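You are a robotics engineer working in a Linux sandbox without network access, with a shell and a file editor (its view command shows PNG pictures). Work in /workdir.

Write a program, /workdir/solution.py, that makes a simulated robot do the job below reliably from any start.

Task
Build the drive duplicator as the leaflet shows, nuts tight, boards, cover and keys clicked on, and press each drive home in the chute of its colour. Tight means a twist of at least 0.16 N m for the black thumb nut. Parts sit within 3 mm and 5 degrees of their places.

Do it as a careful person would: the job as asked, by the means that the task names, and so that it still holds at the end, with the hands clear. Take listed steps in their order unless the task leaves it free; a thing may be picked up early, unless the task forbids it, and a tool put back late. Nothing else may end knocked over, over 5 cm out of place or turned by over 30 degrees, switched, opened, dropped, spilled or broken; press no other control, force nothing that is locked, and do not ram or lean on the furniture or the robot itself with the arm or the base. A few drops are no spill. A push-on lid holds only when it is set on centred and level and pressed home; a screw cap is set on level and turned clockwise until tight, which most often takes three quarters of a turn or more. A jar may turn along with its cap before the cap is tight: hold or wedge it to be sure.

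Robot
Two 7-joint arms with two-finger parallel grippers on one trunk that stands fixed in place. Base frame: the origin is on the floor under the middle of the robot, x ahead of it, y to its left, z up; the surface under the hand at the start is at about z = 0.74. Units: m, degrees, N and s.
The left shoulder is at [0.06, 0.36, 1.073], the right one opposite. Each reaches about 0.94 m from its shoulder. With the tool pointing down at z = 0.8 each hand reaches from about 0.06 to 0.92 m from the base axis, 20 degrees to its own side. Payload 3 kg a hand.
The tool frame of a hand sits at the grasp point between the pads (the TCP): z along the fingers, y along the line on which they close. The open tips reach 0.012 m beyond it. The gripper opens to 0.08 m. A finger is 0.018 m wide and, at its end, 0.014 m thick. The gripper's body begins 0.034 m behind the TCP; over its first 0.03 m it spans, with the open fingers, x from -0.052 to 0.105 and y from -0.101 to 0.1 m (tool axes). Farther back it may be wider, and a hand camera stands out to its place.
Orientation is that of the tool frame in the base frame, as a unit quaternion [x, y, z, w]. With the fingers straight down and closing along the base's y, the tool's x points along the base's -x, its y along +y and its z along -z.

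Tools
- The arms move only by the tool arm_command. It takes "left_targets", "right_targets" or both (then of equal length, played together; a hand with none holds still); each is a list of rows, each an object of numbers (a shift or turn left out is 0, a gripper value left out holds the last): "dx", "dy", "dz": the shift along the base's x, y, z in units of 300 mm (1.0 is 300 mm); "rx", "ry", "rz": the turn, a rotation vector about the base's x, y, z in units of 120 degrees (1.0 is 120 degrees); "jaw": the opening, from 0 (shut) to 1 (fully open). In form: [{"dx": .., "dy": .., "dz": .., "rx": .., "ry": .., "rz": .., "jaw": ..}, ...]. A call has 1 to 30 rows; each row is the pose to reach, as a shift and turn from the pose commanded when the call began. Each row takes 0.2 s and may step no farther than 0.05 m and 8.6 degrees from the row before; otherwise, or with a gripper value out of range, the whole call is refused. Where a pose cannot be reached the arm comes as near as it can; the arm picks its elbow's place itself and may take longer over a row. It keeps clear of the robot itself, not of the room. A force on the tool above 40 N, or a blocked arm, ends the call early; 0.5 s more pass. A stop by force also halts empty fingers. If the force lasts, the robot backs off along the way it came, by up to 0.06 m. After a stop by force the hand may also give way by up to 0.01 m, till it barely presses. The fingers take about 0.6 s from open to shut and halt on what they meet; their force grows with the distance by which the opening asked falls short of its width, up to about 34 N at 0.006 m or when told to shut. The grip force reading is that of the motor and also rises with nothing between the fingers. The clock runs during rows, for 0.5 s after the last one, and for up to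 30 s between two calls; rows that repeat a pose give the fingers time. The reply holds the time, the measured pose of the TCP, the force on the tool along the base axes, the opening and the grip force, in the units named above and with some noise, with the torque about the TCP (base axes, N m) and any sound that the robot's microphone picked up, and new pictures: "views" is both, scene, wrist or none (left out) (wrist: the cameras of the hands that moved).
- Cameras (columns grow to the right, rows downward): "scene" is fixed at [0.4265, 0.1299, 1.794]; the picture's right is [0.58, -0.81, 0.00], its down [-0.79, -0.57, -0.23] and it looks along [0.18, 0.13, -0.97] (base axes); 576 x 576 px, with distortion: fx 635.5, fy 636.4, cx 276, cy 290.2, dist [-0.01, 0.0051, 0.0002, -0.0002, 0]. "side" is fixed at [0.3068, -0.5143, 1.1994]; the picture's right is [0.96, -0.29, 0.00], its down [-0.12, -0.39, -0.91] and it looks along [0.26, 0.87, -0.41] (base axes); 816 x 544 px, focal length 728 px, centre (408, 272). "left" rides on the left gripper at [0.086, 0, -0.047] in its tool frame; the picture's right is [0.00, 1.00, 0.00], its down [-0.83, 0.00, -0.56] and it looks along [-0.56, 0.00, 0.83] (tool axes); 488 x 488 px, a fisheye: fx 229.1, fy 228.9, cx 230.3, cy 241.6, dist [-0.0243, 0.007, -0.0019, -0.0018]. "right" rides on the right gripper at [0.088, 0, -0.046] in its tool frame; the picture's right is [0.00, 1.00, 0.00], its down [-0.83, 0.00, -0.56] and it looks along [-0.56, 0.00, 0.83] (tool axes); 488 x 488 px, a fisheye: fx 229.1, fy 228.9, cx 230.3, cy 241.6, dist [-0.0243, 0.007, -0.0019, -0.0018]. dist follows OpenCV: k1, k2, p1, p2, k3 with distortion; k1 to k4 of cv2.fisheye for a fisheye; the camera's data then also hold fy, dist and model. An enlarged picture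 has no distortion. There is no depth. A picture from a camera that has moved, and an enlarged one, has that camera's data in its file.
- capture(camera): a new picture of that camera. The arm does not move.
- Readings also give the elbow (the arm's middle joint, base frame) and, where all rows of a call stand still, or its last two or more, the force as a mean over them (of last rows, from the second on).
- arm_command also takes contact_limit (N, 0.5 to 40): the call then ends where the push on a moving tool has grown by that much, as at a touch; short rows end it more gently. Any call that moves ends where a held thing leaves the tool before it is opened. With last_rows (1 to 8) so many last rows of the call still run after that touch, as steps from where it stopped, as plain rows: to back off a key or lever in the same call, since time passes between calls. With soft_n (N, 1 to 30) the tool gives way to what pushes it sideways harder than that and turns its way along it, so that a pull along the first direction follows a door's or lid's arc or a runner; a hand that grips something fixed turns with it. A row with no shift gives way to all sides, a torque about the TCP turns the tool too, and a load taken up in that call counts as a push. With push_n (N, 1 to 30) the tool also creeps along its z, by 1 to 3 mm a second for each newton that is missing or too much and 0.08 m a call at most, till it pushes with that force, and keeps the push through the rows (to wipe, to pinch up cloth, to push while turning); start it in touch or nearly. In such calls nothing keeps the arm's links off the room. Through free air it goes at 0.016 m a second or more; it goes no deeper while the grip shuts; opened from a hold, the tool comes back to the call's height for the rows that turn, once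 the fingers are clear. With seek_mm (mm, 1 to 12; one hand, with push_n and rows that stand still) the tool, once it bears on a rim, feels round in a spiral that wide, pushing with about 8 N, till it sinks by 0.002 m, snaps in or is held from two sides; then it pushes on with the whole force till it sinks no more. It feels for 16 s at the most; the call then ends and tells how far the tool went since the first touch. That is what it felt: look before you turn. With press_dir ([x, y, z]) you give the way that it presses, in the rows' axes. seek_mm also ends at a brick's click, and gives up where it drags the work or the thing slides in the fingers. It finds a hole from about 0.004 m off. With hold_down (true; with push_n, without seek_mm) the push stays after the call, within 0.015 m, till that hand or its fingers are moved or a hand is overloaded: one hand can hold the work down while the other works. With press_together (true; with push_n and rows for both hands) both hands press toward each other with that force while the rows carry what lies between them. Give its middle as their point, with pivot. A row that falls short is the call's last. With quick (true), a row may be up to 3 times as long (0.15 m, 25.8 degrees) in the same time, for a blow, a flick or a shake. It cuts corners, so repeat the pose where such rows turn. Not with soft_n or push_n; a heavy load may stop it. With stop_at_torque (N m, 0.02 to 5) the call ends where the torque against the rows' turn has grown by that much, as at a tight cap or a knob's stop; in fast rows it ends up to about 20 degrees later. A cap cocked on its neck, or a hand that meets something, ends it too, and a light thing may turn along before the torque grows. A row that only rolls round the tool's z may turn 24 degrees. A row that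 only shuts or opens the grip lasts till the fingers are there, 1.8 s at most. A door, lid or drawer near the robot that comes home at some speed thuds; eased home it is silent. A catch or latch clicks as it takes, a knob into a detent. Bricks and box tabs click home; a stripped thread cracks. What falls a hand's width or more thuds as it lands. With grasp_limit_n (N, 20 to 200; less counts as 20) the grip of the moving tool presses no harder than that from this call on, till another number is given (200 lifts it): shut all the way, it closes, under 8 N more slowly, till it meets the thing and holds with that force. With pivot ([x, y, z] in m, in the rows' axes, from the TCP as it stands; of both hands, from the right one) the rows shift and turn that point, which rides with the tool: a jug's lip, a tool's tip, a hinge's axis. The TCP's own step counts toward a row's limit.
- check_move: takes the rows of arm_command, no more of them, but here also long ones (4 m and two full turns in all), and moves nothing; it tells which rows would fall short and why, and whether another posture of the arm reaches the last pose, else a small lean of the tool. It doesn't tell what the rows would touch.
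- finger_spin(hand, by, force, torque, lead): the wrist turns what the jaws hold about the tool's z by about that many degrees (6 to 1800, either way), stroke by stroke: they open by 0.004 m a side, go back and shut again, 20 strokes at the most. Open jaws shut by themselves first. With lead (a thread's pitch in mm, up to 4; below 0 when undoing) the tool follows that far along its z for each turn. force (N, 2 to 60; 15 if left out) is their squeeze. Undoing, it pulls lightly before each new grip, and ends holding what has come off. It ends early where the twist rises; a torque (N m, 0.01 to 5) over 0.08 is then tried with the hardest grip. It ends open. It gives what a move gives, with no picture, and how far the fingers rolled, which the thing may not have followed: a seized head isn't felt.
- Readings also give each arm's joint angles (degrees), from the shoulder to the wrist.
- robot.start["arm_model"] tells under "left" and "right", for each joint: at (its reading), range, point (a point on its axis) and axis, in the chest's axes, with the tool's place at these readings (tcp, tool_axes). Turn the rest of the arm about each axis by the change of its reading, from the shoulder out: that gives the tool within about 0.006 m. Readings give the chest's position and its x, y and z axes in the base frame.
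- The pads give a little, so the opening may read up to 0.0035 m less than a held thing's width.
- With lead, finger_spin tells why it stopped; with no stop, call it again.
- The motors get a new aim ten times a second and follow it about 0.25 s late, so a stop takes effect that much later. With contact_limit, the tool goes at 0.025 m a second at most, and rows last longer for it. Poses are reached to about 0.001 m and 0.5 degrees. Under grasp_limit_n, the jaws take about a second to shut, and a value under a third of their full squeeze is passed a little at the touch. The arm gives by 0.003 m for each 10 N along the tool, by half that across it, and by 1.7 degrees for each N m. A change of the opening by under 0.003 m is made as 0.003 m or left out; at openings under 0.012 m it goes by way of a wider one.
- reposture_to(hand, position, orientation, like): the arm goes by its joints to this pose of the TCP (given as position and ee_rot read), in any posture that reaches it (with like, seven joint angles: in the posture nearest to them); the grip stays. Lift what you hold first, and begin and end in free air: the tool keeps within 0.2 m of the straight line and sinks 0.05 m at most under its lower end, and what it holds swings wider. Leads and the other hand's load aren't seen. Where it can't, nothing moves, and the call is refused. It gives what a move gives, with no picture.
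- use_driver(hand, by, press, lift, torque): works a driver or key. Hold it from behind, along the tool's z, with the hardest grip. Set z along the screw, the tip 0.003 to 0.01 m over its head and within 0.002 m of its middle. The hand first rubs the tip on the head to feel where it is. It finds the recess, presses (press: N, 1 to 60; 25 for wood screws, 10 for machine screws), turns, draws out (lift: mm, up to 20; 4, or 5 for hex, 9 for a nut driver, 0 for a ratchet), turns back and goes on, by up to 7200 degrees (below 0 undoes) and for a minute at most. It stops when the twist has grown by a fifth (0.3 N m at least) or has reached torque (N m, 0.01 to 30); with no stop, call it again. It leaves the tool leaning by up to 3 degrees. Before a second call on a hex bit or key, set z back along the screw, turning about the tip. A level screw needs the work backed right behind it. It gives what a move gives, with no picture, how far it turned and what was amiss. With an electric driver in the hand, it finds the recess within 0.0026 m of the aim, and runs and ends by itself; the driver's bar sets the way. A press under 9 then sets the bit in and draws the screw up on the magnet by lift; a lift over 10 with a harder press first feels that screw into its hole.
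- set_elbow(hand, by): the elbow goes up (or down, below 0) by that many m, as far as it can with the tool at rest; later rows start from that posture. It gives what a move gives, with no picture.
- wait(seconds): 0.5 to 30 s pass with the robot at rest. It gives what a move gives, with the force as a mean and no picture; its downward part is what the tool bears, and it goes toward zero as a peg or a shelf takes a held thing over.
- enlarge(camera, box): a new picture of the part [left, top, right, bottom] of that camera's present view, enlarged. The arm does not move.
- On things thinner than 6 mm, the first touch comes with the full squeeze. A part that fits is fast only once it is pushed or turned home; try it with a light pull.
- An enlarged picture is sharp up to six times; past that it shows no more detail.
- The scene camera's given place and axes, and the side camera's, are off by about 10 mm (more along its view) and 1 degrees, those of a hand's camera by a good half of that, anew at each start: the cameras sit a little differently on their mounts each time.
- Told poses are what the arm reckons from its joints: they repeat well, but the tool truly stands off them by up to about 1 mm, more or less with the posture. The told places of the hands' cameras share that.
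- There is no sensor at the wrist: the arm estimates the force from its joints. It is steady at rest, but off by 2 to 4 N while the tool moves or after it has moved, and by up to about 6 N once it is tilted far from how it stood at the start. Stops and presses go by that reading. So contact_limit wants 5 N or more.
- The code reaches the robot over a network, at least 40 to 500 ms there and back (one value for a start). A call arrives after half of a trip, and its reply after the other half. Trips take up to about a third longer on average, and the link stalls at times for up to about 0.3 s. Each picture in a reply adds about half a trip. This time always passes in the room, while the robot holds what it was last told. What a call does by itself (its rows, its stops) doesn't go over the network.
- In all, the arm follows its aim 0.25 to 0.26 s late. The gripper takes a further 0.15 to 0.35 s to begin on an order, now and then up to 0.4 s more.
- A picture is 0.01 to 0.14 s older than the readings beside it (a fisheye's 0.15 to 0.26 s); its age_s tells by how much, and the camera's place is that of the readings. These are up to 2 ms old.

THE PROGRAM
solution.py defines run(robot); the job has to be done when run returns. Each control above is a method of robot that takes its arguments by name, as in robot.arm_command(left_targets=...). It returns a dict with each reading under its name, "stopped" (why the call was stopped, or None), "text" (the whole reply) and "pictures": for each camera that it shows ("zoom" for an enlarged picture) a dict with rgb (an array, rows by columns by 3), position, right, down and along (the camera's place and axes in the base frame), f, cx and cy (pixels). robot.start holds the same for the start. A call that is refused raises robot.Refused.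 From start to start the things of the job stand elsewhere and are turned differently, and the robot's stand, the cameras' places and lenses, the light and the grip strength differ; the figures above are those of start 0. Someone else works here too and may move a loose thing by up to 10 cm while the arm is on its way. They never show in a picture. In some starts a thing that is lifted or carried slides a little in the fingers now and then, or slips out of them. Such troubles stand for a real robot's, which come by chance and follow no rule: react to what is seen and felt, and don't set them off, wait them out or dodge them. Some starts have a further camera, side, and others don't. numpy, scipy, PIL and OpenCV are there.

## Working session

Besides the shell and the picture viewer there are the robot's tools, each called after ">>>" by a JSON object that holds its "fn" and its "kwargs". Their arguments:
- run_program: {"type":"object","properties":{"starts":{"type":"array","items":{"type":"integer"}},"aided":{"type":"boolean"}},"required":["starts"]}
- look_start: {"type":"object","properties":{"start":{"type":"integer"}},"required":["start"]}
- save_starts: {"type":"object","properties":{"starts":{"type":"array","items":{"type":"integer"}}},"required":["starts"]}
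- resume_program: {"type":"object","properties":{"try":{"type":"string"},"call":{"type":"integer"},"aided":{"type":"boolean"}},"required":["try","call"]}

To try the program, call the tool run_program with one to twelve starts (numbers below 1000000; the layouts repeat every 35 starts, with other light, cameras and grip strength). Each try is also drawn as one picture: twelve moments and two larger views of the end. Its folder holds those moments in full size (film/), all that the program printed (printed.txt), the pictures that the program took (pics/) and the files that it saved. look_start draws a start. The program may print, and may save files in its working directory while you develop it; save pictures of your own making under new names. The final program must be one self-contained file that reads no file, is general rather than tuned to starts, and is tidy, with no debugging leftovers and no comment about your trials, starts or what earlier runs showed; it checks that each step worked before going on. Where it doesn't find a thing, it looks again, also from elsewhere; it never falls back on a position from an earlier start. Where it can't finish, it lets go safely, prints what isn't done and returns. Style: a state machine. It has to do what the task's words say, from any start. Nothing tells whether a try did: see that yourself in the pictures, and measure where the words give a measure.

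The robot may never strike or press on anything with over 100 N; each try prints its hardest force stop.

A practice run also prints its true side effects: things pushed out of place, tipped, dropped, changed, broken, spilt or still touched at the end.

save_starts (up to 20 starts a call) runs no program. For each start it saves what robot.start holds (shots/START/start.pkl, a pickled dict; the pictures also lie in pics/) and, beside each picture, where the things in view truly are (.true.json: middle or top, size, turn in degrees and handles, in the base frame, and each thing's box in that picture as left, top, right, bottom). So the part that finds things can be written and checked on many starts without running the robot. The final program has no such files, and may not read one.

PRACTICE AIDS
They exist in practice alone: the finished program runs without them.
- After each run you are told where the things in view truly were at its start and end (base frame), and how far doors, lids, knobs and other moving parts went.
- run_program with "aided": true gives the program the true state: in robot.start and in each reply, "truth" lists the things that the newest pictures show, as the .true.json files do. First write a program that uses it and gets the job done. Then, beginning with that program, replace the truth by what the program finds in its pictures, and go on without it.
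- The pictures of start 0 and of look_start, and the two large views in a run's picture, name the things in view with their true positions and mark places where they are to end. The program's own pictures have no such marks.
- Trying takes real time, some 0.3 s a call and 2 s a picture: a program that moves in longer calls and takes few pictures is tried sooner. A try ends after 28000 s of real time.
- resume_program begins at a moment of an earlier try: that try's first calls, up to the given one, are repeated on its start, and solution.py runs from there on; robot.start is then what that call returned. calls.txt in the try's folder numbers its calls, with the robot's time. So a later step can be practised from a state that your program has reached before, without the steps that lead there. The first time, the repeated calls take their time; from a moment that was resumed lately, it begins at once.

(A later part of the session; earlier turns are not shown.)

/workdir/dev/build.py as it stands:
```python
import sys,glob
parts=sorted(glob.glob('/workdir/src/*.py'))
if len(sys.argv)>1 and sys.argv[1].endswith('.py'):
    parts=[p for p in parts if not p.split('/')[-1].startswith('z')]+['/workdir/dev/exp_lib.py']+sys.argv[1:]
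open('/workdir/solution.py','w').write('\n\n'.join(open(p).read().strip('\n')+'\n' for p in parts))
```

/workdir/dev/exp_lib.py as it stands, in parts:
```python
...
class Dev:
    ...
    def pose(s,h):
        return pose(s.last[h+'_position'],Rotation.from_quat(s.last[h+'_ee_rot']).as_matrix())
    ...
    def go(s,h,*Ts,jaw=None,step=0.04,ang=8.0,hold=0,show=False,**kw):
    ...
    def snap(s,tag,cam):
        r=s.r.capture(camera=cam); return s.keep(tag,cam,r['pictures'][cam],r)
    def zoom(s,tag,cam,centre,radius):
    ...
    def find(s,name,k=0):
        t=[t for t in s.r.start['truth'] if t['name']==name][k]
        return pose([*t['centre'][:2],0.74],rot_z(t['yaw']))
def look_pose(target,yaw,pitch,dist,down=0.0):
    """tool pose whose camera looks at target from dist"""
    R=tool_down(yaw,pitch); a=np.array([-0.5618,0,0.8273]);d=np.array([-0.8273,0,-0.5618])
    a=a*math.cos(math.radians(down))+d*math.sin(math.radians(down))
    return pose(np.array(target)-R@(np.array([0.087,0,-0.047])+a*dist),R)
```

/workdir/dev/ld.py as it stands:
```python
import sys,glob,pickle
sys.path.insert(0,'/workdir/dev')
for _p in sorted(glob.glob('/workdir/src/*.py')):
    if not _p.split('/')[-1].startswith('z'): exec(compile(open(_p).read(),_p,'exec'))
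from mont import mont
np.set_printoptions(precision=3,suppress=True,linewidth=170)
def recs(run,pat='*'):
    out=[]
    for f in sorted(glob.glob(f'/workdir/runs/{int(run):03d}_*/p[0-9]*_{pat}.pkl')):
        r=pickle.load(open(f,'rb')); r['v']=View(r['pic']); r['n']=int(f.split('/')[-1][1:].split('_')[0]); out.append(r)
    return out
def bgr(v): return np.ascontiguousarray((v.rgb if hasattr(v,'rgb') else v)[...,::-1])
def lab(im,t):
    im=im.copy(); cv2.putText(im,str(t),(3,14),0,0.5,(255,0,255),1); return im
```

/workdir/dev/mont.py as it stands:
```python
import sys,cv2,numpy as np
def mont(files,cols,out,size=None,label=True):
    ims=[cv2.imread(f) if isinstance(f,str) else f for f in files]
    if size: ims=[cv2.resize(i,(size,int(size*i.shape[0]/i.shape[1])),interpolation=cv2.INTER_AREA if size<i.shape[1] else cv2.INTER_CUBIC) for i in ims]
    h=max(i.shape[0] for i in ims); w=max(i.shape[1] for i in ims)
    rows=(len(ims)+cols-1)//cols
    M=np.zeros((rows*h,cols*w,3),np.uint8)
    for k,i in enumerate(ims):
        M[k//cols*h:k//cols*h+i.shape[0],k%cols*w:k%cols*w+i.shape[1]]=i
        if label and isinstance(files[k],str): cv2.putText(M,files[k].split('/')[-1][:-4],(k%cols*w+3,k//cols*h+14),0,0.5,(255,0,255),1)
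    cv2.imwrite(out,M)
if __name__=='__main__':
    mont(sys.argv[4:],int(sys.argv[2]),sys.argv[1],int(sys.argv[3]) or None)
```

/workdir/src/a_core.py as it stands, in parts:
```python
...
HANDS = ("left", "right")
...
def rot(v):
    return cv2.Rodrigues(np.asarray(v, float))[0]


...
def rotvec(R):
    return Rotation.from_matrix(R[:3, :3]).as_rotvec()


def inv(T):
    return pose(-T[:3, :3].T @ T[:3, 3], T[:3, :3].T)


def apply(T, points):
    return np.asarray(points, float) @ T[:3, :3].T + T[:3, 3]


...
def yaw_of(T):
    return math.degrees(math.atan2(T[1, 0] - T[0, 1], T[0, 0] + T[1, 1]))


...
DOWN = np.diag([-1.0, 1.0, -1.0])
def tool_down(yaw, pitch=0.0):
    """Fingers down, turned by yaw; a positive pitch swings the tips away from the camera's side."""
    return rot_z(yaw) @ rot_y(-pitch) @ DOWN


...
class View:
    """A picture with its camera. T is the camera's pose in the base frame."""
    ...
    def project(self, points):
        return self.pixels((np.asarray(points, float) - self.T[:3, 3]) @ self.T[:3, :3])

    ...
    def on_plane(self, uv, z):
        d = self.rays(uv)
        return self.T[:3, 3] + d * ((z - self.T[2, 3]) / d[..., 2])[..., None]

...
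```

View /workdir/v/a.png

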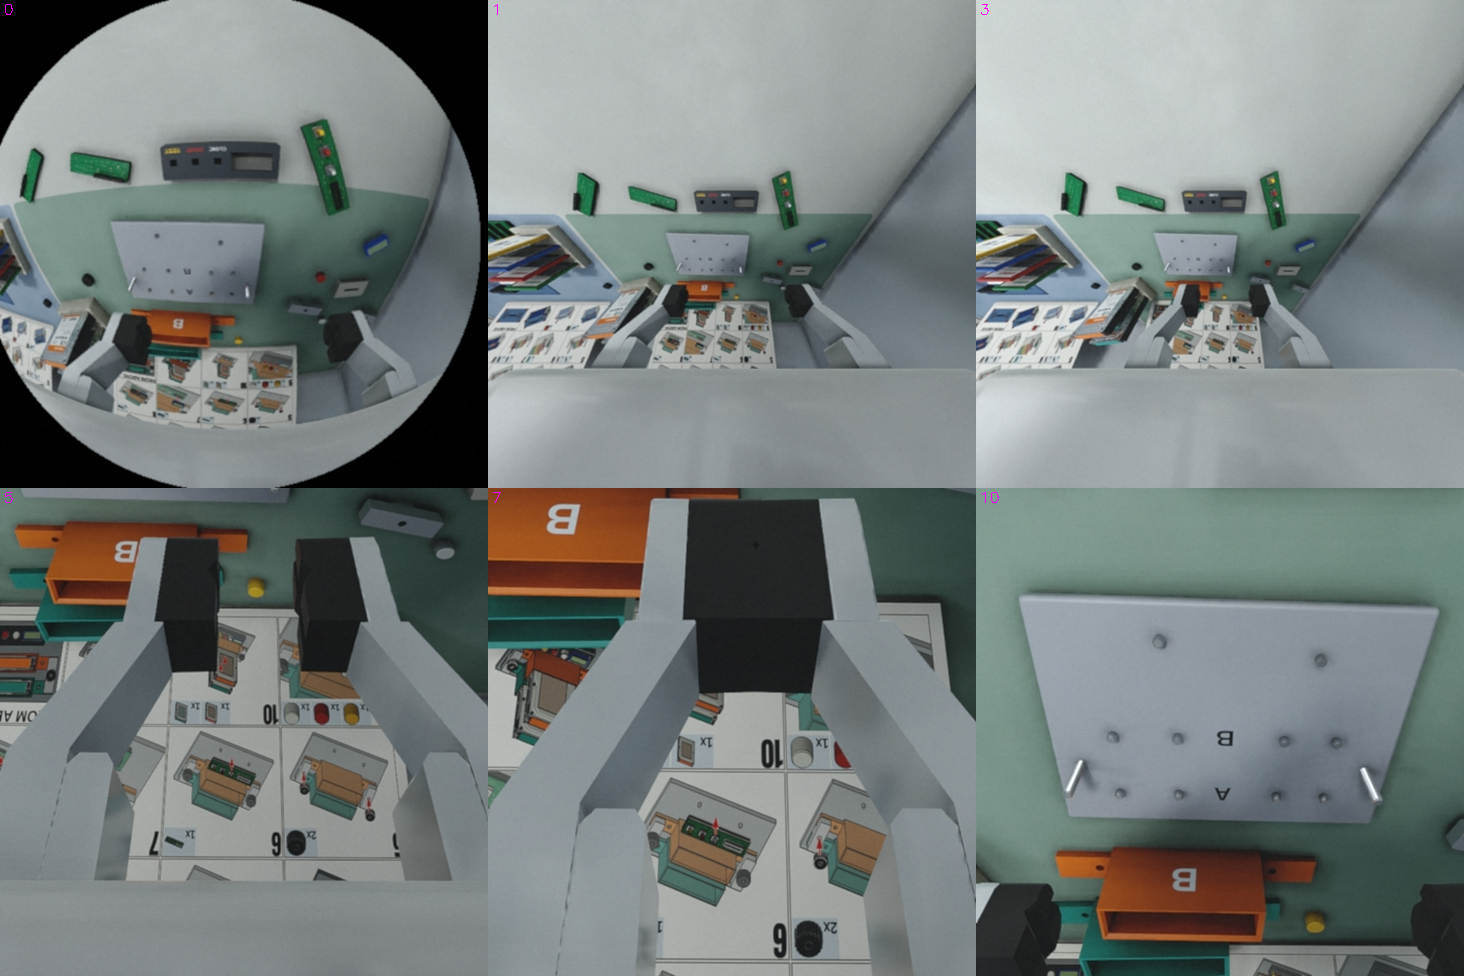

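View /workdir/v/b.png

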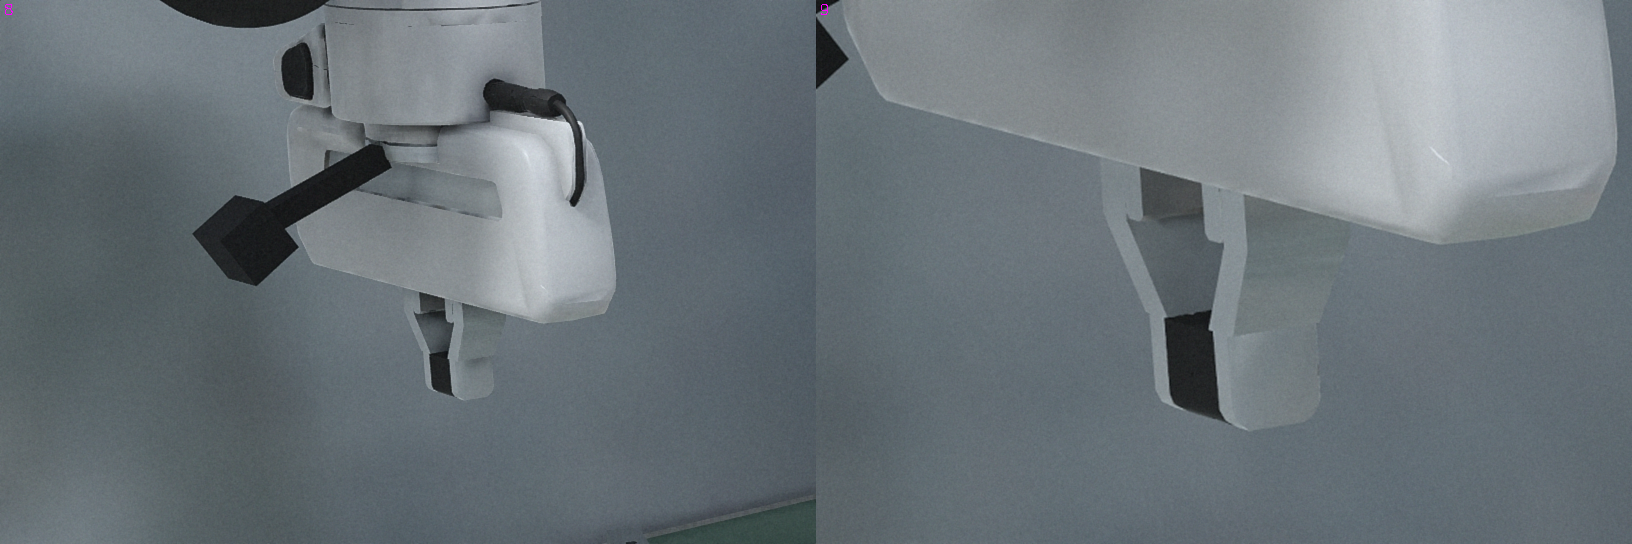

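```bash
cd /workdir; python3 - <<'E'
exec(open('/workdir/dev/ld.py').read())
ims=[]
xs=np.arange(1.15,0.28,-0.0028);ys=np.arange(0.72,-0.48,-0.0028)
G=np.stack([*np.meshgrid(xs,ys,indexing='ij'),np.full((len(xs),len(ys)),0.745)],-1)
M=[]
for s in range(35):
    d=pickle.load(open(f'shots/{s}/start.pkl','rb'))
    v=View(d['pictures']['scene'])
    uv=v.project(G).astype(np.float32)
    ims.append(lab(cv2.remap(bgr(v),uv[...,0],uv[...,1],cv2.INTER_LINEAR),s))
    M.append([np.r_[(inv(pose(d[h+'_position'],DOWN))@View(d['pictures'][h]).told)[:3,3]*1000,View(d['pictures'][h]).told[:3,2]] for h in HANDS])
M=np.array(M);print(M.mean(0),M.std(0))
mont(ims[9:29],4,'v/a.png')
E
```

```text
[[ 85.886  -0.097 -47.423   0.562   0.     -0.827]
 [ 85.797  -0.    -46.949   0.562   0.     -0.827]] [[0.605 0.561 0.367 0.001 0.001 0.001]
 [0.786 0.596 0.292 0.001 0.001 0.001]]
```

View /workdir/v/a.png

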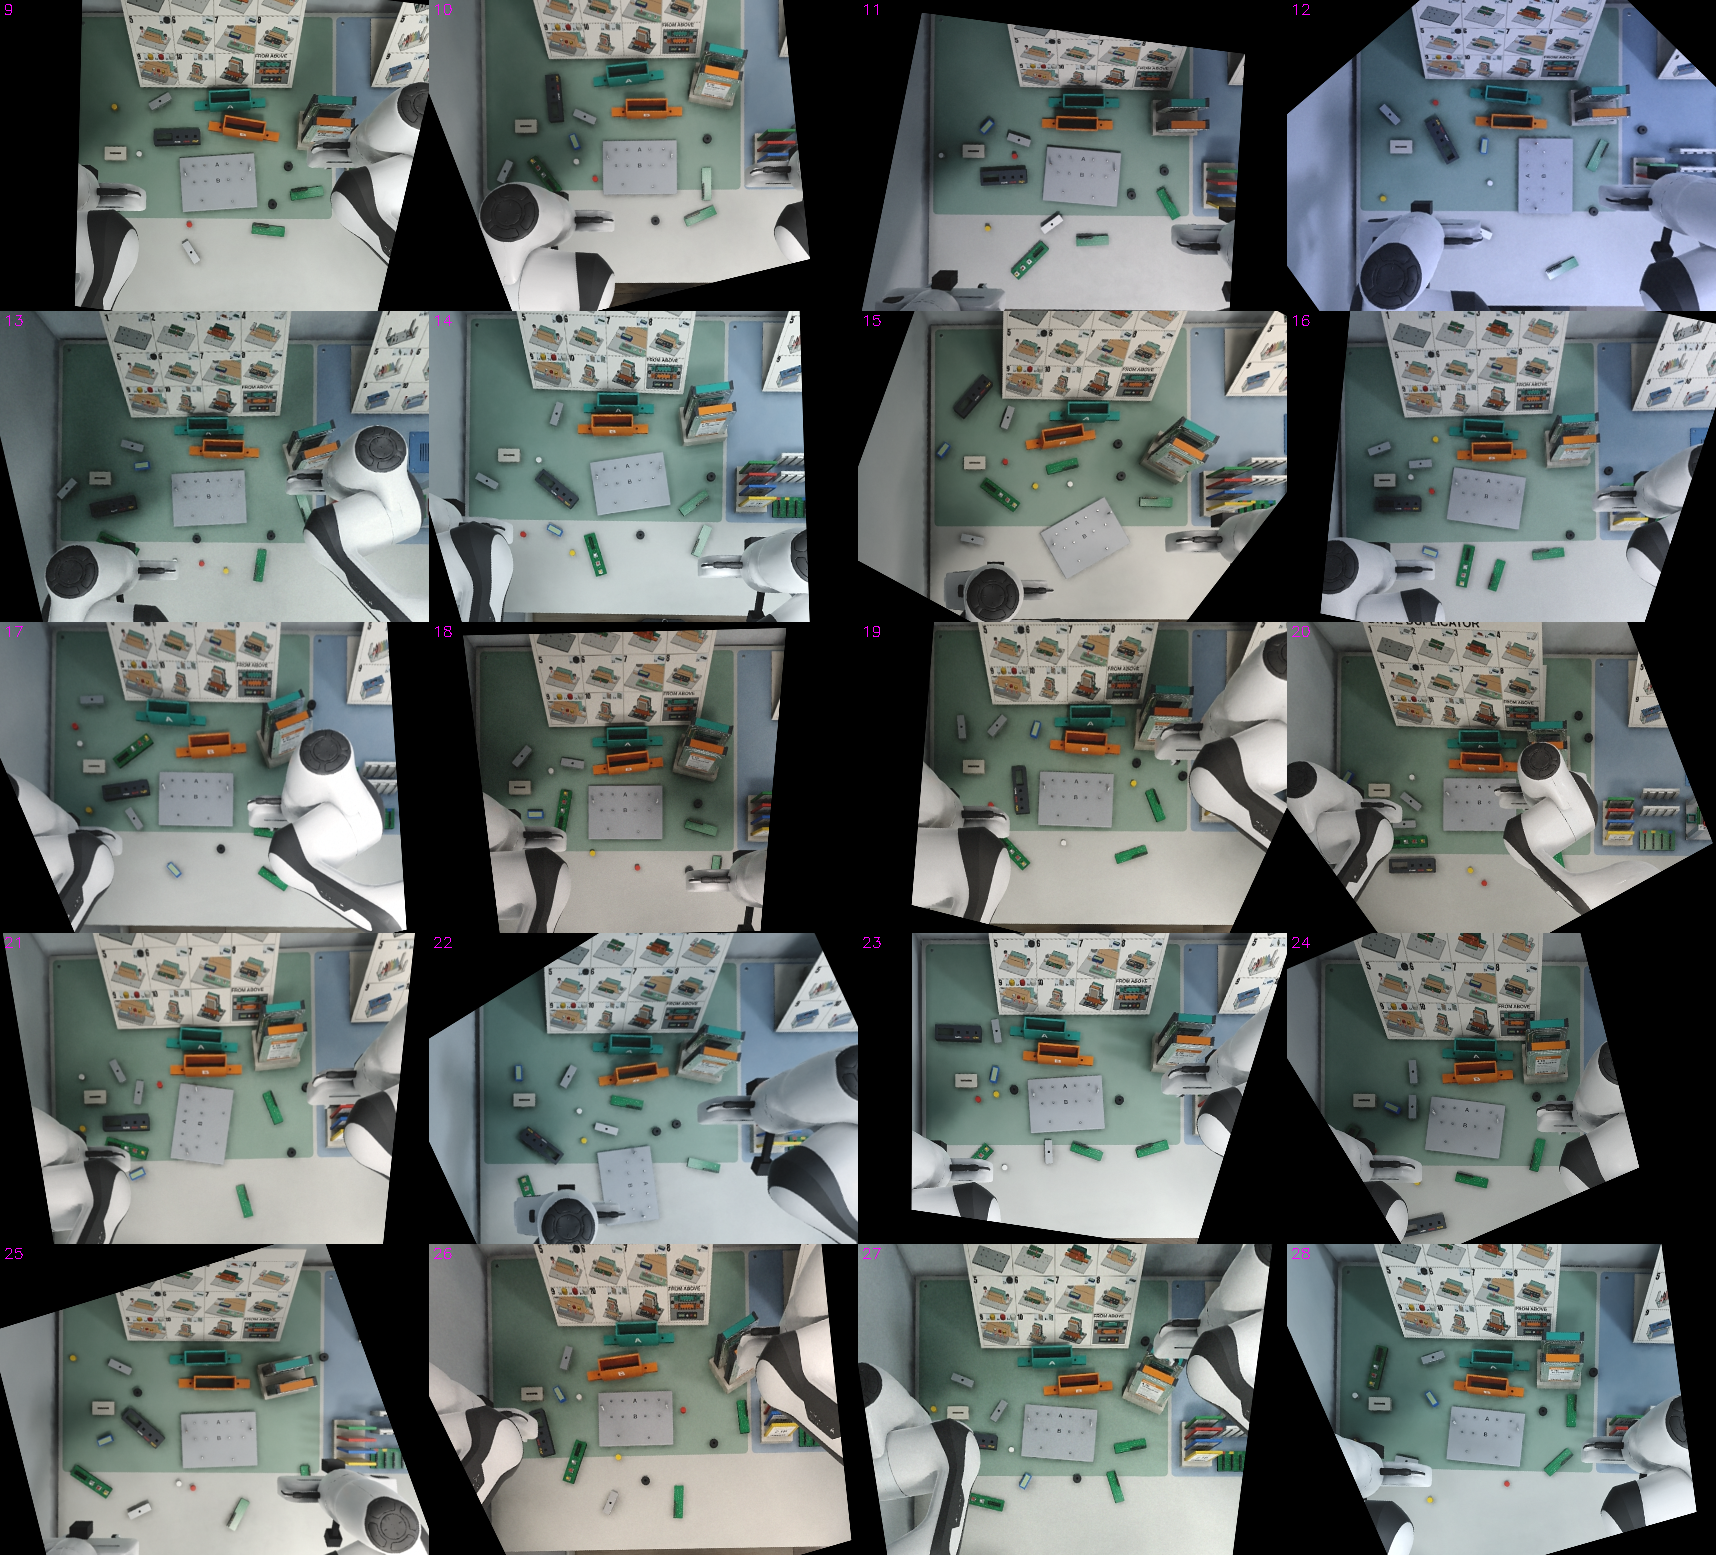

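```bash
cd /workdir; cat > dev/e2.py <<'E'
def rows_to(A,T):
    d=(T[:3,3]-A[:3,3])/0.3;v=np.degrees(rotvec(T[:3,:3]@A[:3,:3].T))/120
    return [dict(zip(['dx','dy','dz','rx','ry','rz'],map(float,[*d,*v])))]
def run(robot):
    d=Dev(robot); h='left'
    d.go('right',pose([0.35,-0.55,1.05],tool_down(0)))
    first=True
    cur=0
    for name,k,rad,z,dist in [('switch board',0,0.07,0.01,0.17),('switch cover',0,0.072,0.01,0.17),('connector board',1,0.055,0.008,0.15),('display module',0,0.028,0.01,0.14),('clamp bar',0,0.038,0.008,0.15),('red key cap',0,0.016,0.005,0.15),('black thumb nut',0,0.018,0.006,0.16),('orange drive chute',0,0.11,0.025,0.2)]:
        P=d.find(name,k); c=apply(P,[0,0,z]); y0=yaw_of(P)
        views=[]
        for a,p in [(0,25),(45,5),(90,25),(135,-34),(180,10),(225,0),(270,25),(315,0),(90,-34)]:
            y=(y0+a+220)%360-220
            if y>92: continue
            if name in('clamp bar','orange drive chute','black thumb nut','red key cap','display module') and (y<-100 or y>60): p=min(p,-15)
            views.append((y,p))
        views.sort(reverse=cur>-60)
        for y,p in views:
            T=look_pose(c,y,p,dist)
            A=d.cmd[h]
            n=int(abs(y-cur)//100)
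            way=[pose([*A[:2,3],max(A[2,3],0.9)],A[:3,:3])]
            for i in range(n): way.append(pose([*T[:2,3],0.9],tool_down(cur+(y-cur)*(i+1)/(n+1))))
            way+=[pose([*T[:2,3],max(T[2,3],0.9)],T[:3,:3]),T]
            r=robot.check_move(**{h+'_targets':sum([rows_to(A,W) for W in way],[])})
            if first: print(r); first=False
            if 'short' in r['text'] and 'no row' not in r['text'].lower():
                print(name,y,p,r['text'][:300]); continue
            r=d.go(h,*way,hold=2); cur=y
            if r['stopped']: return
            tag=name.split()[0]+name.split()[-1]
            d.zoom(tag,h,c,rad)
            if rad>0.05:
                for sx in(-1,1): d.zoom(tag+'z',h,apply(P,[sx*rad*0.48,0,z]),rad*0.52)
    d.go(h,pose([0.5,0.3,0.95],d.cmd[h][:3,:3]),pose([0.5,0.3,0.95],tool_down(cur/2)),pose([0.5,0.3,0.95],tool_down(0)))
    d.go(h,pose([0.80,0.1,0.93],tool_down(0,15)),hold=2)
    d.snap('leaf',h)
    for p in [[0.955,0.01,0.775],[0.955,0.11,0.775],[0.955,0.21,0.775],[1.0,0.2,0.85],[1.04,0.2,0.92]]: d.zoom('leaf',h,np.array(p),0.06)
    print('real',time.time()-d.t0)
E
python3 dev/build.py dev/e2.py
```

```text
(no output)
```

>>> {"fn": "run_program", "kwargs": {"starts": [1], "aided": true}}

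```text
start 1: the program ran to its end; ended at 123 s after 123 calls; force stops 0; side effects: none; picture: runs/006_start1/film.png
truly, at the start (base frame, m): duplicator base middle [0.68, 0.134, 0.759], turned -92.0 degrees; orange drive chute middle [0.81, 0.105, 0.766], turned -92.0 degrees; teal drive chute middle [0.868, 0.083, 0.766], turned -89.0 degrees; clamp bar middle [0.775, 0.327, 0.747], turned 164.0 degrees; clamp bar middle [0.824, 0.479, 0.747], turned -25.0 degrees; connector board middle [0.518, -0.105, 0.747], turned 140.0 degrees; target drive middle [0.809, -0.122, 0.817], turned -73.0 degrees; connector board middle [0.524, 0.032, 0.747], turned -107.0 degrees; source drive middle [0.858, -0.107, 0.817], turned -73.0 degrees; black thumb nut middle [0.719, -0.058, 0.746], turned -22.0 degrees; black thumb nut middle [0.814, -0.241, 0.746], turned 39.0 degrees; switch board middle [0.535, 0.313, 0.751], turned -155.0 degrees; display module middle [0.64, 0.418, 0.748], turned -58.0 degrees; switch cover middle [0.527, 0.185, 0.748], turned -90.0 degrees; white key cap middle [0.821, 0.375, 0.746], turned 112.0 degrees; red key cap middle [0.704, 0.338, 0.746], turned -166.0 degrees
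truly, at the end (base frame, m): duplicator base middle [0.68, 0.134, 0.759], turned -92.0 degrees; orange drive chute middle [0.81, 0.105, 0.766], turned -92.0 degrees; teal drive chute middle [0.868, 0.083, 0.766], turned -89.0 degrees; clamp bar middle [0.775, 0.327, 0.747], turned 164.0 degrees; clamp bar middle [0.824, 0.479, 0.747], turned -25.0 degrees; connector board middle [0.518, -0.105, 0.747], turned 140.0 degrees; target drive middle [0.809, -0.122, 0.817], turned -73.0 degrees; connector board middle [0.459, 0.033, 0.747], turned -109.0 degrees; source drive middle [0.858, -0.107, 0.817], turned -73.0 degrees; black thumb nut middle [0.719, -0.058, 0.746], turned -22.0 degrees; black thumb nut middle [0.814, -0.241, 0.746], turned 39.0 degrees; switch board middle [0.535, 0.313, 0.751], turned -155.0 degrees; display module middle [0.64, 0.418, 0.748], turned -58.0 degrees; switch cover middle [0.527, 0.185, 0.748], turned -90.0 degrees; white key cap middle [0.821, 0.375, 0.746], turned 112.0 degrees; red key cap middle [0.704, 0.338, 0.746], turned -166.0 degrees
'size': [0.196, 0.035, 0.052], 'yaw': -89.0, 'tilt': 0, 'foot_top_z': [0.74, 0.792]}, {'name': 'clamp bar', 'centre': [0.775, 0.327, 0.747], 'size': [0.02, 0.064, 0.015], 'yaw': 164.0, 'tilt': 0, 'foot_top_z': [0.74, 0.755]}, {'name': 'clamp bar', 'centre': [0.824, 0.479, 0.747], 'size': [0.02, 0.064, 0.015], 'yaw': -25.0, 'tilt': 0, 'foot_top_z': [0.74, 0.755]}, {'name': 'connector board', 'centre': [0.518, -0.105, 0.747], 'size': [0.09, 0.026, 0.015], 'yaw': 140.0, 'tilt': 0, 'foot_top_z': [0.74, 0.755]}, {'name': 'target drive', 'centre': [0.809, -0.122, 0.817], 'size': [0.102, 0.026, 0.147], 'yaw': -73.0, 'tilt': 0, 'foot_top_z': [0.744, 0.891]}, {'name': 'connector board', 'centre': [0.524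, 0.032, 0.747], 'size': [0.09, 0.026, 0.015], 'yaw': -107.0, 'tilt': 0, 'foot_top_z': [0.74, 0.755]}, {'name': 'source drive', 'centre': [0.858, -0.107, 0.817], 'size': [0.102, 0.026, 0.147], 'yaw': -73.0, 'tilt': 0, 'foot_top_z': [0.744, 0.891]}, {'name': 'black thumb nut', 'centre': [0.719, -0.058, 0.746], 'size': [0.024, 0.024, 0.012], 'yaw': -22.0, 'tilt': 0, 'foot_top_z': [0.74, 0.752]}, {'name': 'black thumb nut', 'centre': [0.814, -0.241, 0.746], 'size': [0.024, 0.024, 0.012], 'yaw': 39.0, 'tilt': 0, 'foot_top_z': [0.74, 0.752]}, {'name': 'switch board', 'centre': [0.535, 0.313, 0.751], 'size': [0.12, 0.032, 0.022], 'yaw': -155.0, 'tilt': 0, 'foot_top_z': [0.74, 0.762]}, {'name': 'display module', 'centre': [0.64, 0.418, 0.748], 'size': [0.042, 0.018, 0.017], 'yaw': -58.0, 'tilt': 0, 'foot_top_z': [0.74, 0.757]}, {'name': 'switch cover', 'centre': [0.527, 0.185, 0.748], 'size': [0.127, 0.039, 0.016], 'yaw': -90.0, 'tilt': 0, 'foot_top_z': [0.74, 0.756]}, {'name': 'white key cap', 'centre': [0.821, 0.375, 0.746], 'size': [0.015, 0.015, 0.011], 'yaw': 112.0, 'tilt': 0, 'foot_top_z': [0.74, 0.751]}, {'name': 'red key cap', 'centre': [0.704, 0.338, 0.746], 'size': [0.015, 0.015, 0.011], 'yaw': -166.0, 'tilt': 0, 'foot_top_z': [0.74, 0.751]}], 'pictures': {}}
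go left t=123.1 stopped stopped in row 19 (left hand): the arm was blocked (forearm on something outside); the commanded pose is now the measured one p [614.4 423.6 816.3] err [-0.4 -0.2  2. ] 0.39 F [-0.9, -2.2, -0.6] M [0.08, -0.27, -0.08] w 0.0799 0.1 left joints allow a turn about the tool's z of: [50.0, -360.0] | the left forearm leant on something, up to 13 N | stops so far: 1 | stopped in row 19 (left hand): the arm was blocked (forearm on something outside); the commanded pose is now the measured one
```

```bash
cd /workdir; cut -c1-420 runs/006_start1/printed.txt | grep -v "^go" | head -8; python3 - <<'E'
exec(open('/workdir/dev/ld.py').read())
R=recs(5)+recs(6)
last=None
for r in R:
    T=r['tool']['left']
    if last is None or np.abs(T-last).max()>0.01:
        print(r['n'],r['tag'][:10],(T[:3,3]*1000).round(),'z',T[:3,2].round(2),r['q']['left'])
    last=T
R=recs(6)
mont([lab(bgr(R[i]['v']),i) for i in (0,1,2,6,7,8,27,28,29)],3,'v/a.png')
E
```

```text
{'stopped': None, 'text': 'every row is in reach', 'every row is in reach': '', 'truth': [{'name': 'duplicator base', 'centre': [0.68, 0.134, 0.759], 'size': [0.208, 0.15, 0.039], 'yaw': -92.0, 'tilt': 0, 'foot_top_z': [0.74, 0.779]}, {'name': 'orange drive chute', 'centre': [0.81, 0.105, 0.766], 'size': [0.196, 0.035, 0.052], 'yaw': -92.0, 'tilt': 0, 'foot_top_z': [0.74, 0.792]}, {'name': 'teal drive chute', 'centre
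0 fing [550. 200. 950.] z [ 0.  0. -1.] [6.1, 4.3, 12.0, 132.8, -1.2, 42.9, 19.1]
10 base [627. 134. 910.] z [-0.  0. -1.] [10.4, 22.7, 11.9, 113.3, -6.5, 44.7, 26.2]
15 base [699. 133. 918.] z [-0.42 -0.   -0.91] [9.7, 50.3, 12.3, 63.4, -1.0, 90.6, 19.6]
20 base [646.  93. 910.] z [-0. -0. -1.] [21.9, 27.1, 2.8, 105.7, -1.5, 47.2, 75.4]
25 base [683. 152. 917.] z [-0.07 -0.42 -0.9 ] [6.6, 29.2, 7.7, 102.9, 28.5, 50.3, 74.3]
30 base [614. 200. 890.] z [ 0.18 -0.19 -0.97] [-7.3, 18.0, 22.4, 131.0, 3.7, 19.3, -35.3]
35 base [679. 188. 910.] z [-0. -0. -1.] [-5.1, 29.1, 22.7, 105.3, -14.4, 48.4, -65.5]
40 base [680. 100. 915.] z [-0.01  0.5  -0.87] [19.4, 41.6, 13.7, 81.0, -34.9, 78.5, -45.4]
45 base [738. 192. 951.] z [ 0. -0. -1.] [-10.4, 37.0, 30.4, 88.6, -20.4, 59.9, -109.8]
50 base [675. 134. 918.] z [ 0.34  0.   -0.94] [-10.5, 27.3, 31.6, 114.9, -43.6, 28.5, -127.9]
55 base [680. 179. 962.] z [-0.    0.18 -0.98] [0.3, 26.5, 20.9, 99.5, -21.5, 60.9, -59.0]
0 switchboar [532. 305. 843.] z [-0. -0. -1.] [1.1, 12.7, 5.2, 142.2, -2.4, 25.2, 78.3]
3 switchboar [513. 302. 840.] z [ 0.16  0.08 -0.98] [2.1, 10.5, 2.6, 149.8, -26.9, 12.2, 55.5]
6 switchboar [578. 297. 832.] z [-0.53  0.19 -0.83] [0.7, 34.8, 9.2, 104.3, -11.1, 75.4, -4.0]
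9 switchboar [515. 355. 831.] z [ 0.18 -0.38 -0.91] [-18.3, 13.1, 17.6, 145.6, 59.3, 22.0, -122.1]
12 switchboar [554. 272. 833.] z [-0.23  0.51 -0.83] [2.0, 28.0, 16.3, 118.0, -35.2, 65.3, -22.9]
15 switchboar [541. 329. 842.] z [-0.03 -0.08 -1.  ] [-19.1, 15.0, 21.0, 139.9, -1.6, 27.9, -107.3]
18 switchboar [578. 333. 831.] z [-0.38 -0.18 -0.91] [-23.3, 30.6, 24.2, 115.3, -2.1, 59.4, -153.5]
21 switchboar [543. 310. 843.] z [ 0.  0. -1.] [-24.6, 16.0, 28.4, 139.9, -16.9, 26.9, -182.0]
24 switchcove [574. 184. 831.] z [-0.42 -0.   -0.91] [-11.2, 36.4, 30.3, 108.1, -10.9, 64.5, -155.2]
27 switchcove [533. 191. 844.] z [ 0.  0. -1.] [-6.7, 17.6, 24.7, 136.6, -15.6, 28.3, -104.2]
30 switchcove [527. 232. 831.] z [-0.   -0.43 -0.9 ] [-19.1, 18.5, 30.5, 140.3, 40.3, 24.5, -117.1]
33 switchcove [515. 197. 842.] z [ 0.06 -0.06 -1.  ] [-3.3, 14.1, 21.0, 143.5, -8.2, 19.2, -20.6]
36 switchcove [572. 185. 832.] z [-0.56 -0.   -0.83] [0.3, 38.4, 17.7, 100.1, -1.1, 75.8, 18.3]
39 switchcove [480. 184. 831.] z [ 0.42  0.   -0.91] [4.3, 14.4, 10.6, 143.5, -103.6, 8.9, 115.9]
42 switchcove [559. 217. 832.] z [-0.39 -0.4  -0.83] [-5.6, 28.8, 14.4, 117.6, 23.6, 58.1, 36.5]
45 switchcove [527. 160. 841.] z [-0.    0.18 -0.98] [57.0, 21.2, -30.9, 132.8, 3.0, 33.7, 114.7]
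48 connectorb [521.  21. 825.] z [ 0.05  0.16 -0.98] [60.2, 29.9, -22.1, 119.7, 2.8, 36.1, 111.0]
51 connectorb [564.  53. 810.] z [-0.5  -0.26 -0.83] [30.3, 40.8, -7.1, 98.5, 33.6, 68.0, 31.6]
54 connectorb [495.  40. 819.] z [ 0.4  -0.13 -0.91] [63.4, 27.0, -27.9, 141.2, -18.1, -9.0, 41.9]
57 connectorb [567.  18. 811.] z [-0.53  0.16 -0.83] [36.8, 51.6, -7.5, 77.3, 13.4, 85.1, 8.3]
60 connectorb [522.  36. 825.] z [ 0.04 -0.08 -1.  ] [37.1, 24.9, -1.9, 127.0, 7.5, 23.9, -33.5]
63 connectorb [533.  60. 818.] z [-0.13 -0.4  -0.91] [16.4, 26.9, 12.9, 125.2, 39.6, 29.8, -114.4]
66 connectorb [521.  30. 825.] z [ 0. -0. -1.] [29.6, 26.1, 5.7, 123.5, -4.8, 30.3, -113.3]
69 connectorb [553.  23. 819.] z [-0.41  0.12 -0.91] [21.0, 42.4, 13.6, 93.3, -2.5, 69.4, -162.6]
```

View /workdir/v/a.png

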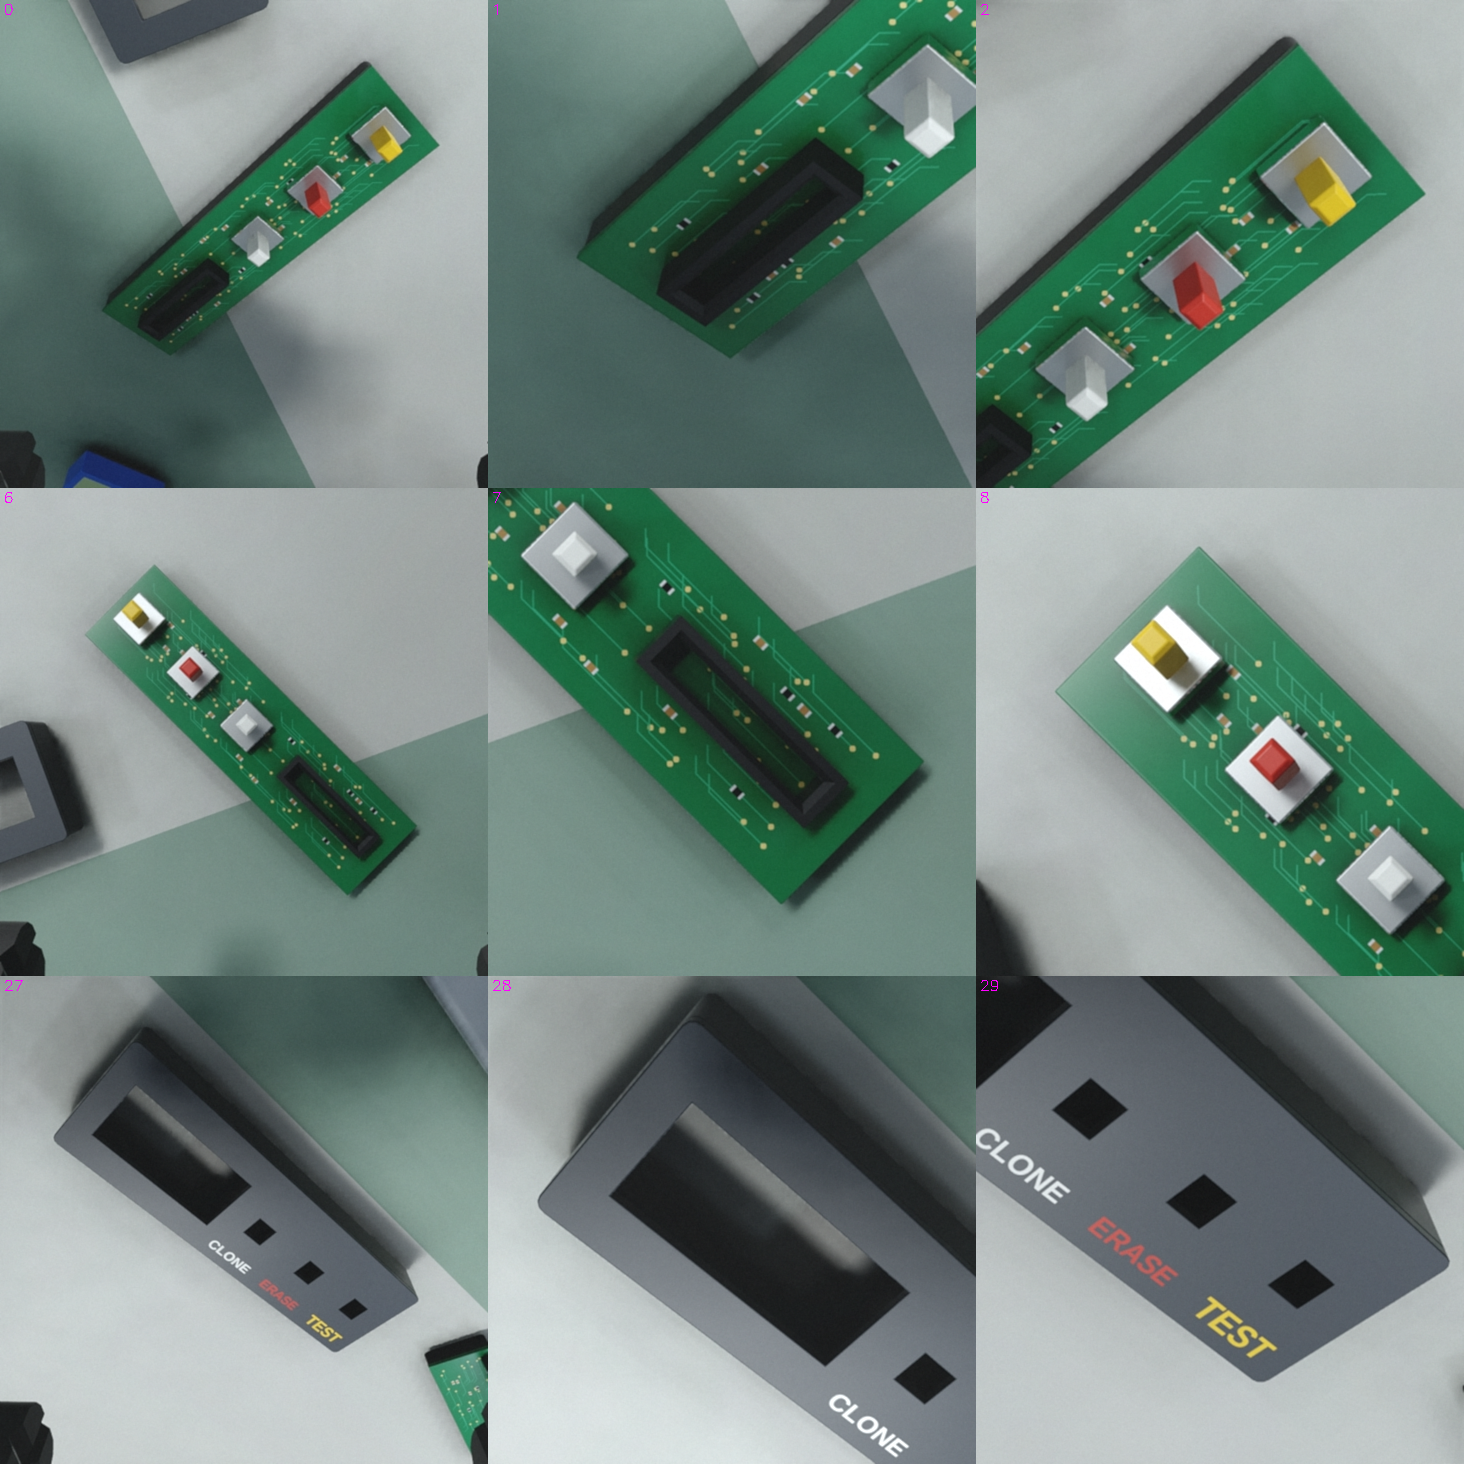

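```bash
cd /workdir
cat > dev/cal0.py <<'E'
exec(open('/workdir/dev/ld.py').read())
from scipy.optimize import least_squares
R=[r for r in recs(6) if r['tag'].endswith('z') and r['tag'].startswith(('switchboard','connector'))]
def rectify(v,c,z,half,res):
    a=np.arange(-half,half,res); G=np.stack([*np.meshgrid(c[0]+a,c[1]-a),np.full((len(a),len(a)),z)],-1)
    uv=v.project(G).astype(np.float32); return cv2.remap(v.rgb,uv[...,0],uv[...,1],cv2.INTER_CUBIC),uv
sift=cv2.SIFT_create(contrastThreshold=0.02)
F=[]
for r in R:
    c=r['v'].on_plane(np.array([244.,244]),0.7476)
    im,uv=rectify(r['v'],c,0.7476,0.05,0.00016)
    g=cv2.cvtColor(im,cv2.COLOR_RGB2GRAY)
    kp,de=sift.detectAndCompute(g,cv2.erode((g>0).astype(np.uint8),np.ones((15,15))))
    p=np.array([k.pt for k in kp],np.float32)-0.25
    F.append((p,de,cv2.remap(uv,p[None,:,0].copy(),p[None,:,1].copy(),cv2.INTER_LINEAR)[0],c))
pairs=[]
bf=cv2.BFMatcher()
for i in range(len(R)):
    for j in range(i):
        if np.linalg.norm(F[i][3]-F[j][3])>0.04 or R[i]['tag']!=R[j]['tag']: continue
        m=[a for a,b in bf.knnMatch(F[i][1],F[j][1],k=2) if a.distance<0.8*b.distance]
        if len(m)<15: continue
        a=np.array([x.queryIdx for x in m]);b=np.array([x.trainIdx for x in m])
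        H,inl=cv2.findHomography(F[i][0][a],F[j][0][b],cv2.RANSAC,1.0)
        if H is None or inl.sum()<15: continue
        k=inl[:,0]>0
        if np.median(np.linalg.norm(R[i]['v'].on_plane(F[i][2][a[k]],.7476)-R[j]['v'].on_plane(F[j][2][b[k]],.7476),axis=1))>0.025: continue
        pairs.append((i,j,F[i][2][a[k]],F[j][2][b[k]]))
print(len(pairs),sum(len(p[2]) for p in pairs))
st=sorted(set(r['n']//3 for r in R)); si=[st.index(r['n']//3) for r in R]
def tw(x): return pose(x[:3]*1e-3,rot(np.radians(x[3:6])))
def res(x,free,show=False):
    E=tw(x[:6]);out=[]
    for k,r in enumerate(R):
        d=x[7+6*si[k]:13+6*si[k]] if free else np.zeros(6)
        T=r['v'].told@E; p=r['tool']['left'][:3,3]
        r['v'].T=pose(p)@tw(d)@pose(-p)@T
    for i,j,a,b in pairs:
        out.append(((R[i]['v'].on_plane(a,x[6]*1e-3)-R[j]['v'].on_plane(b,x[6]*1e-3))[:,:2]*1e3).ravel()/0.1)
    if show: print('rms mm',np.sqrt(np.mean(np.concatenate(out)**2))*0.1,np.median(np.abs(np.concatenate(out)))*.1)
    if free: out.append((x[7:].reshape(-1,6)/[.4,.4,.4,.05,.05,.05]).ravel())
    return np.concatenate(out)
s=least_squares(res,np.r_[np.zeros(6),747.6],args=(0,),loss='soft_l1');print(s.x);res(s.x,0,1)
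s=least_squares(res,np.r_[s.x,np.zeros(6*len(st))],args=(1,),loss='soft_l1',max_nfev=25);print(s.x[:7]);res(s.x,1,1)
for k,n in enumerate(st): print(n*3,s.x[7+6*k:13+6*k].round(2))
pickle.dump(tw(s.x[:6]),open('dev/E1.pkl','wb'))
E
time python3 dev/cal0.py
```

```text
55 4684
[ -2.634   0.406  34.656  -0.047  -0.116   0.106 748.32 ]
rms mm 0.19364571457575452 0.14078864587499518
[  0.073  -1.135 152.975   0.131  -0.199   0.061 749.419]
rms mm 0.013713367174441233 0.006156808520063617
0 [ 0.21  0.1  -0.01  0.03 -0.14  0.26]
3 [-0.22 -0.27  0.43  0.01  0.    0.02]
6 [ 0.05  0.04 -0.1   0.01 -0.01  0.02]
9 [ 0.2   0.33  0.11  0.01 -0.07 -0.03]
12 [-0.53  0.05 -0.28  0.   -0.   -0.02]
15 [ 0.23 -0.32  0.22  0.04 -0.01 -0.29]
18 [-0.36 -0.05  0.02  0.01 -0.09 -0.01]
21 [ 0.19 -0.07 -0.31  0.01  0.    0.04]
48 [0. 0. 0. 0. 0. 0.]
51 [0. 0. 0. 0. 0. 0.]
54 [0. 0. 0. 0. 0. 0.]
57 [0. 0. 0. 0. 0. 0.]
60 [0. 0. 0. 0. 0. 0.]
63 [0. 0. 0. 0. 0. 0.]
66 [0. 0. 0. 0. 0. 0.]
69 [0. 0. 0. 0. 0. 0.]
real	0m9.097s
user	0m13.078s
sys	0m0.408s
```

```bash
cd /workdir; python3 - <<'E'
s=open('dev/cal0.py').read()
s=s.replace("out.append(((R[i]['v'].on_plane(a,x[6]*1e-3)-R[j]['v'].on_plane(b,x[6]*1e-3))[:,:2]*1e3).ravel()/0.1)","out.append((R[j]['v'].project(R[i]['v'].on_plane(a,x[6]*1e-3))-b).ravel()/0.7)").replace("*0.1,np","*0.7,np").replace("*.1)","*.7)").replace("('switchboard','connector')","('switchboard',)")
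open('dev/cal0.py','w').write(s)
E
time python3 dev/cal0.py
```

```text
55 4684
[ -4.272   1.178  -4.088   0.023   0.152  -0.133 748.008]
rms mm 1.2239230685313502 0.7754474531177492
[  -6.128    2.736 -106.54     0.062   -0.044    0.019  746.8  ]
rms mm 0.28159911000175586 0.14552116666168047
0 [-0.02 -0.11  0.06 -0.   -0.01 -0.  ]
3 [ 0.15 -0.19 -0.03  0.11 -0.1   0.03]
6 [ 0.28  0.47  0.28  0.02 -0.11  0.04]
9 [-0.07 -0.24 -0.58  0.   -0.05 -0.06]
12 [ 0.72 -0.03  0.33  0.01 -0.01  0.02]
15 [-0.2   0.19  0.23  0.16 -0.12 -0.05]
18 [-0.32  0.25 -0.25  0.12 -0.11 -0.05]
21 [-0.24 -0.18 -0.2   0.07 -0.    0.02]
real	0m6.042s
user	0m10.246s
sys	0m0.244s
```

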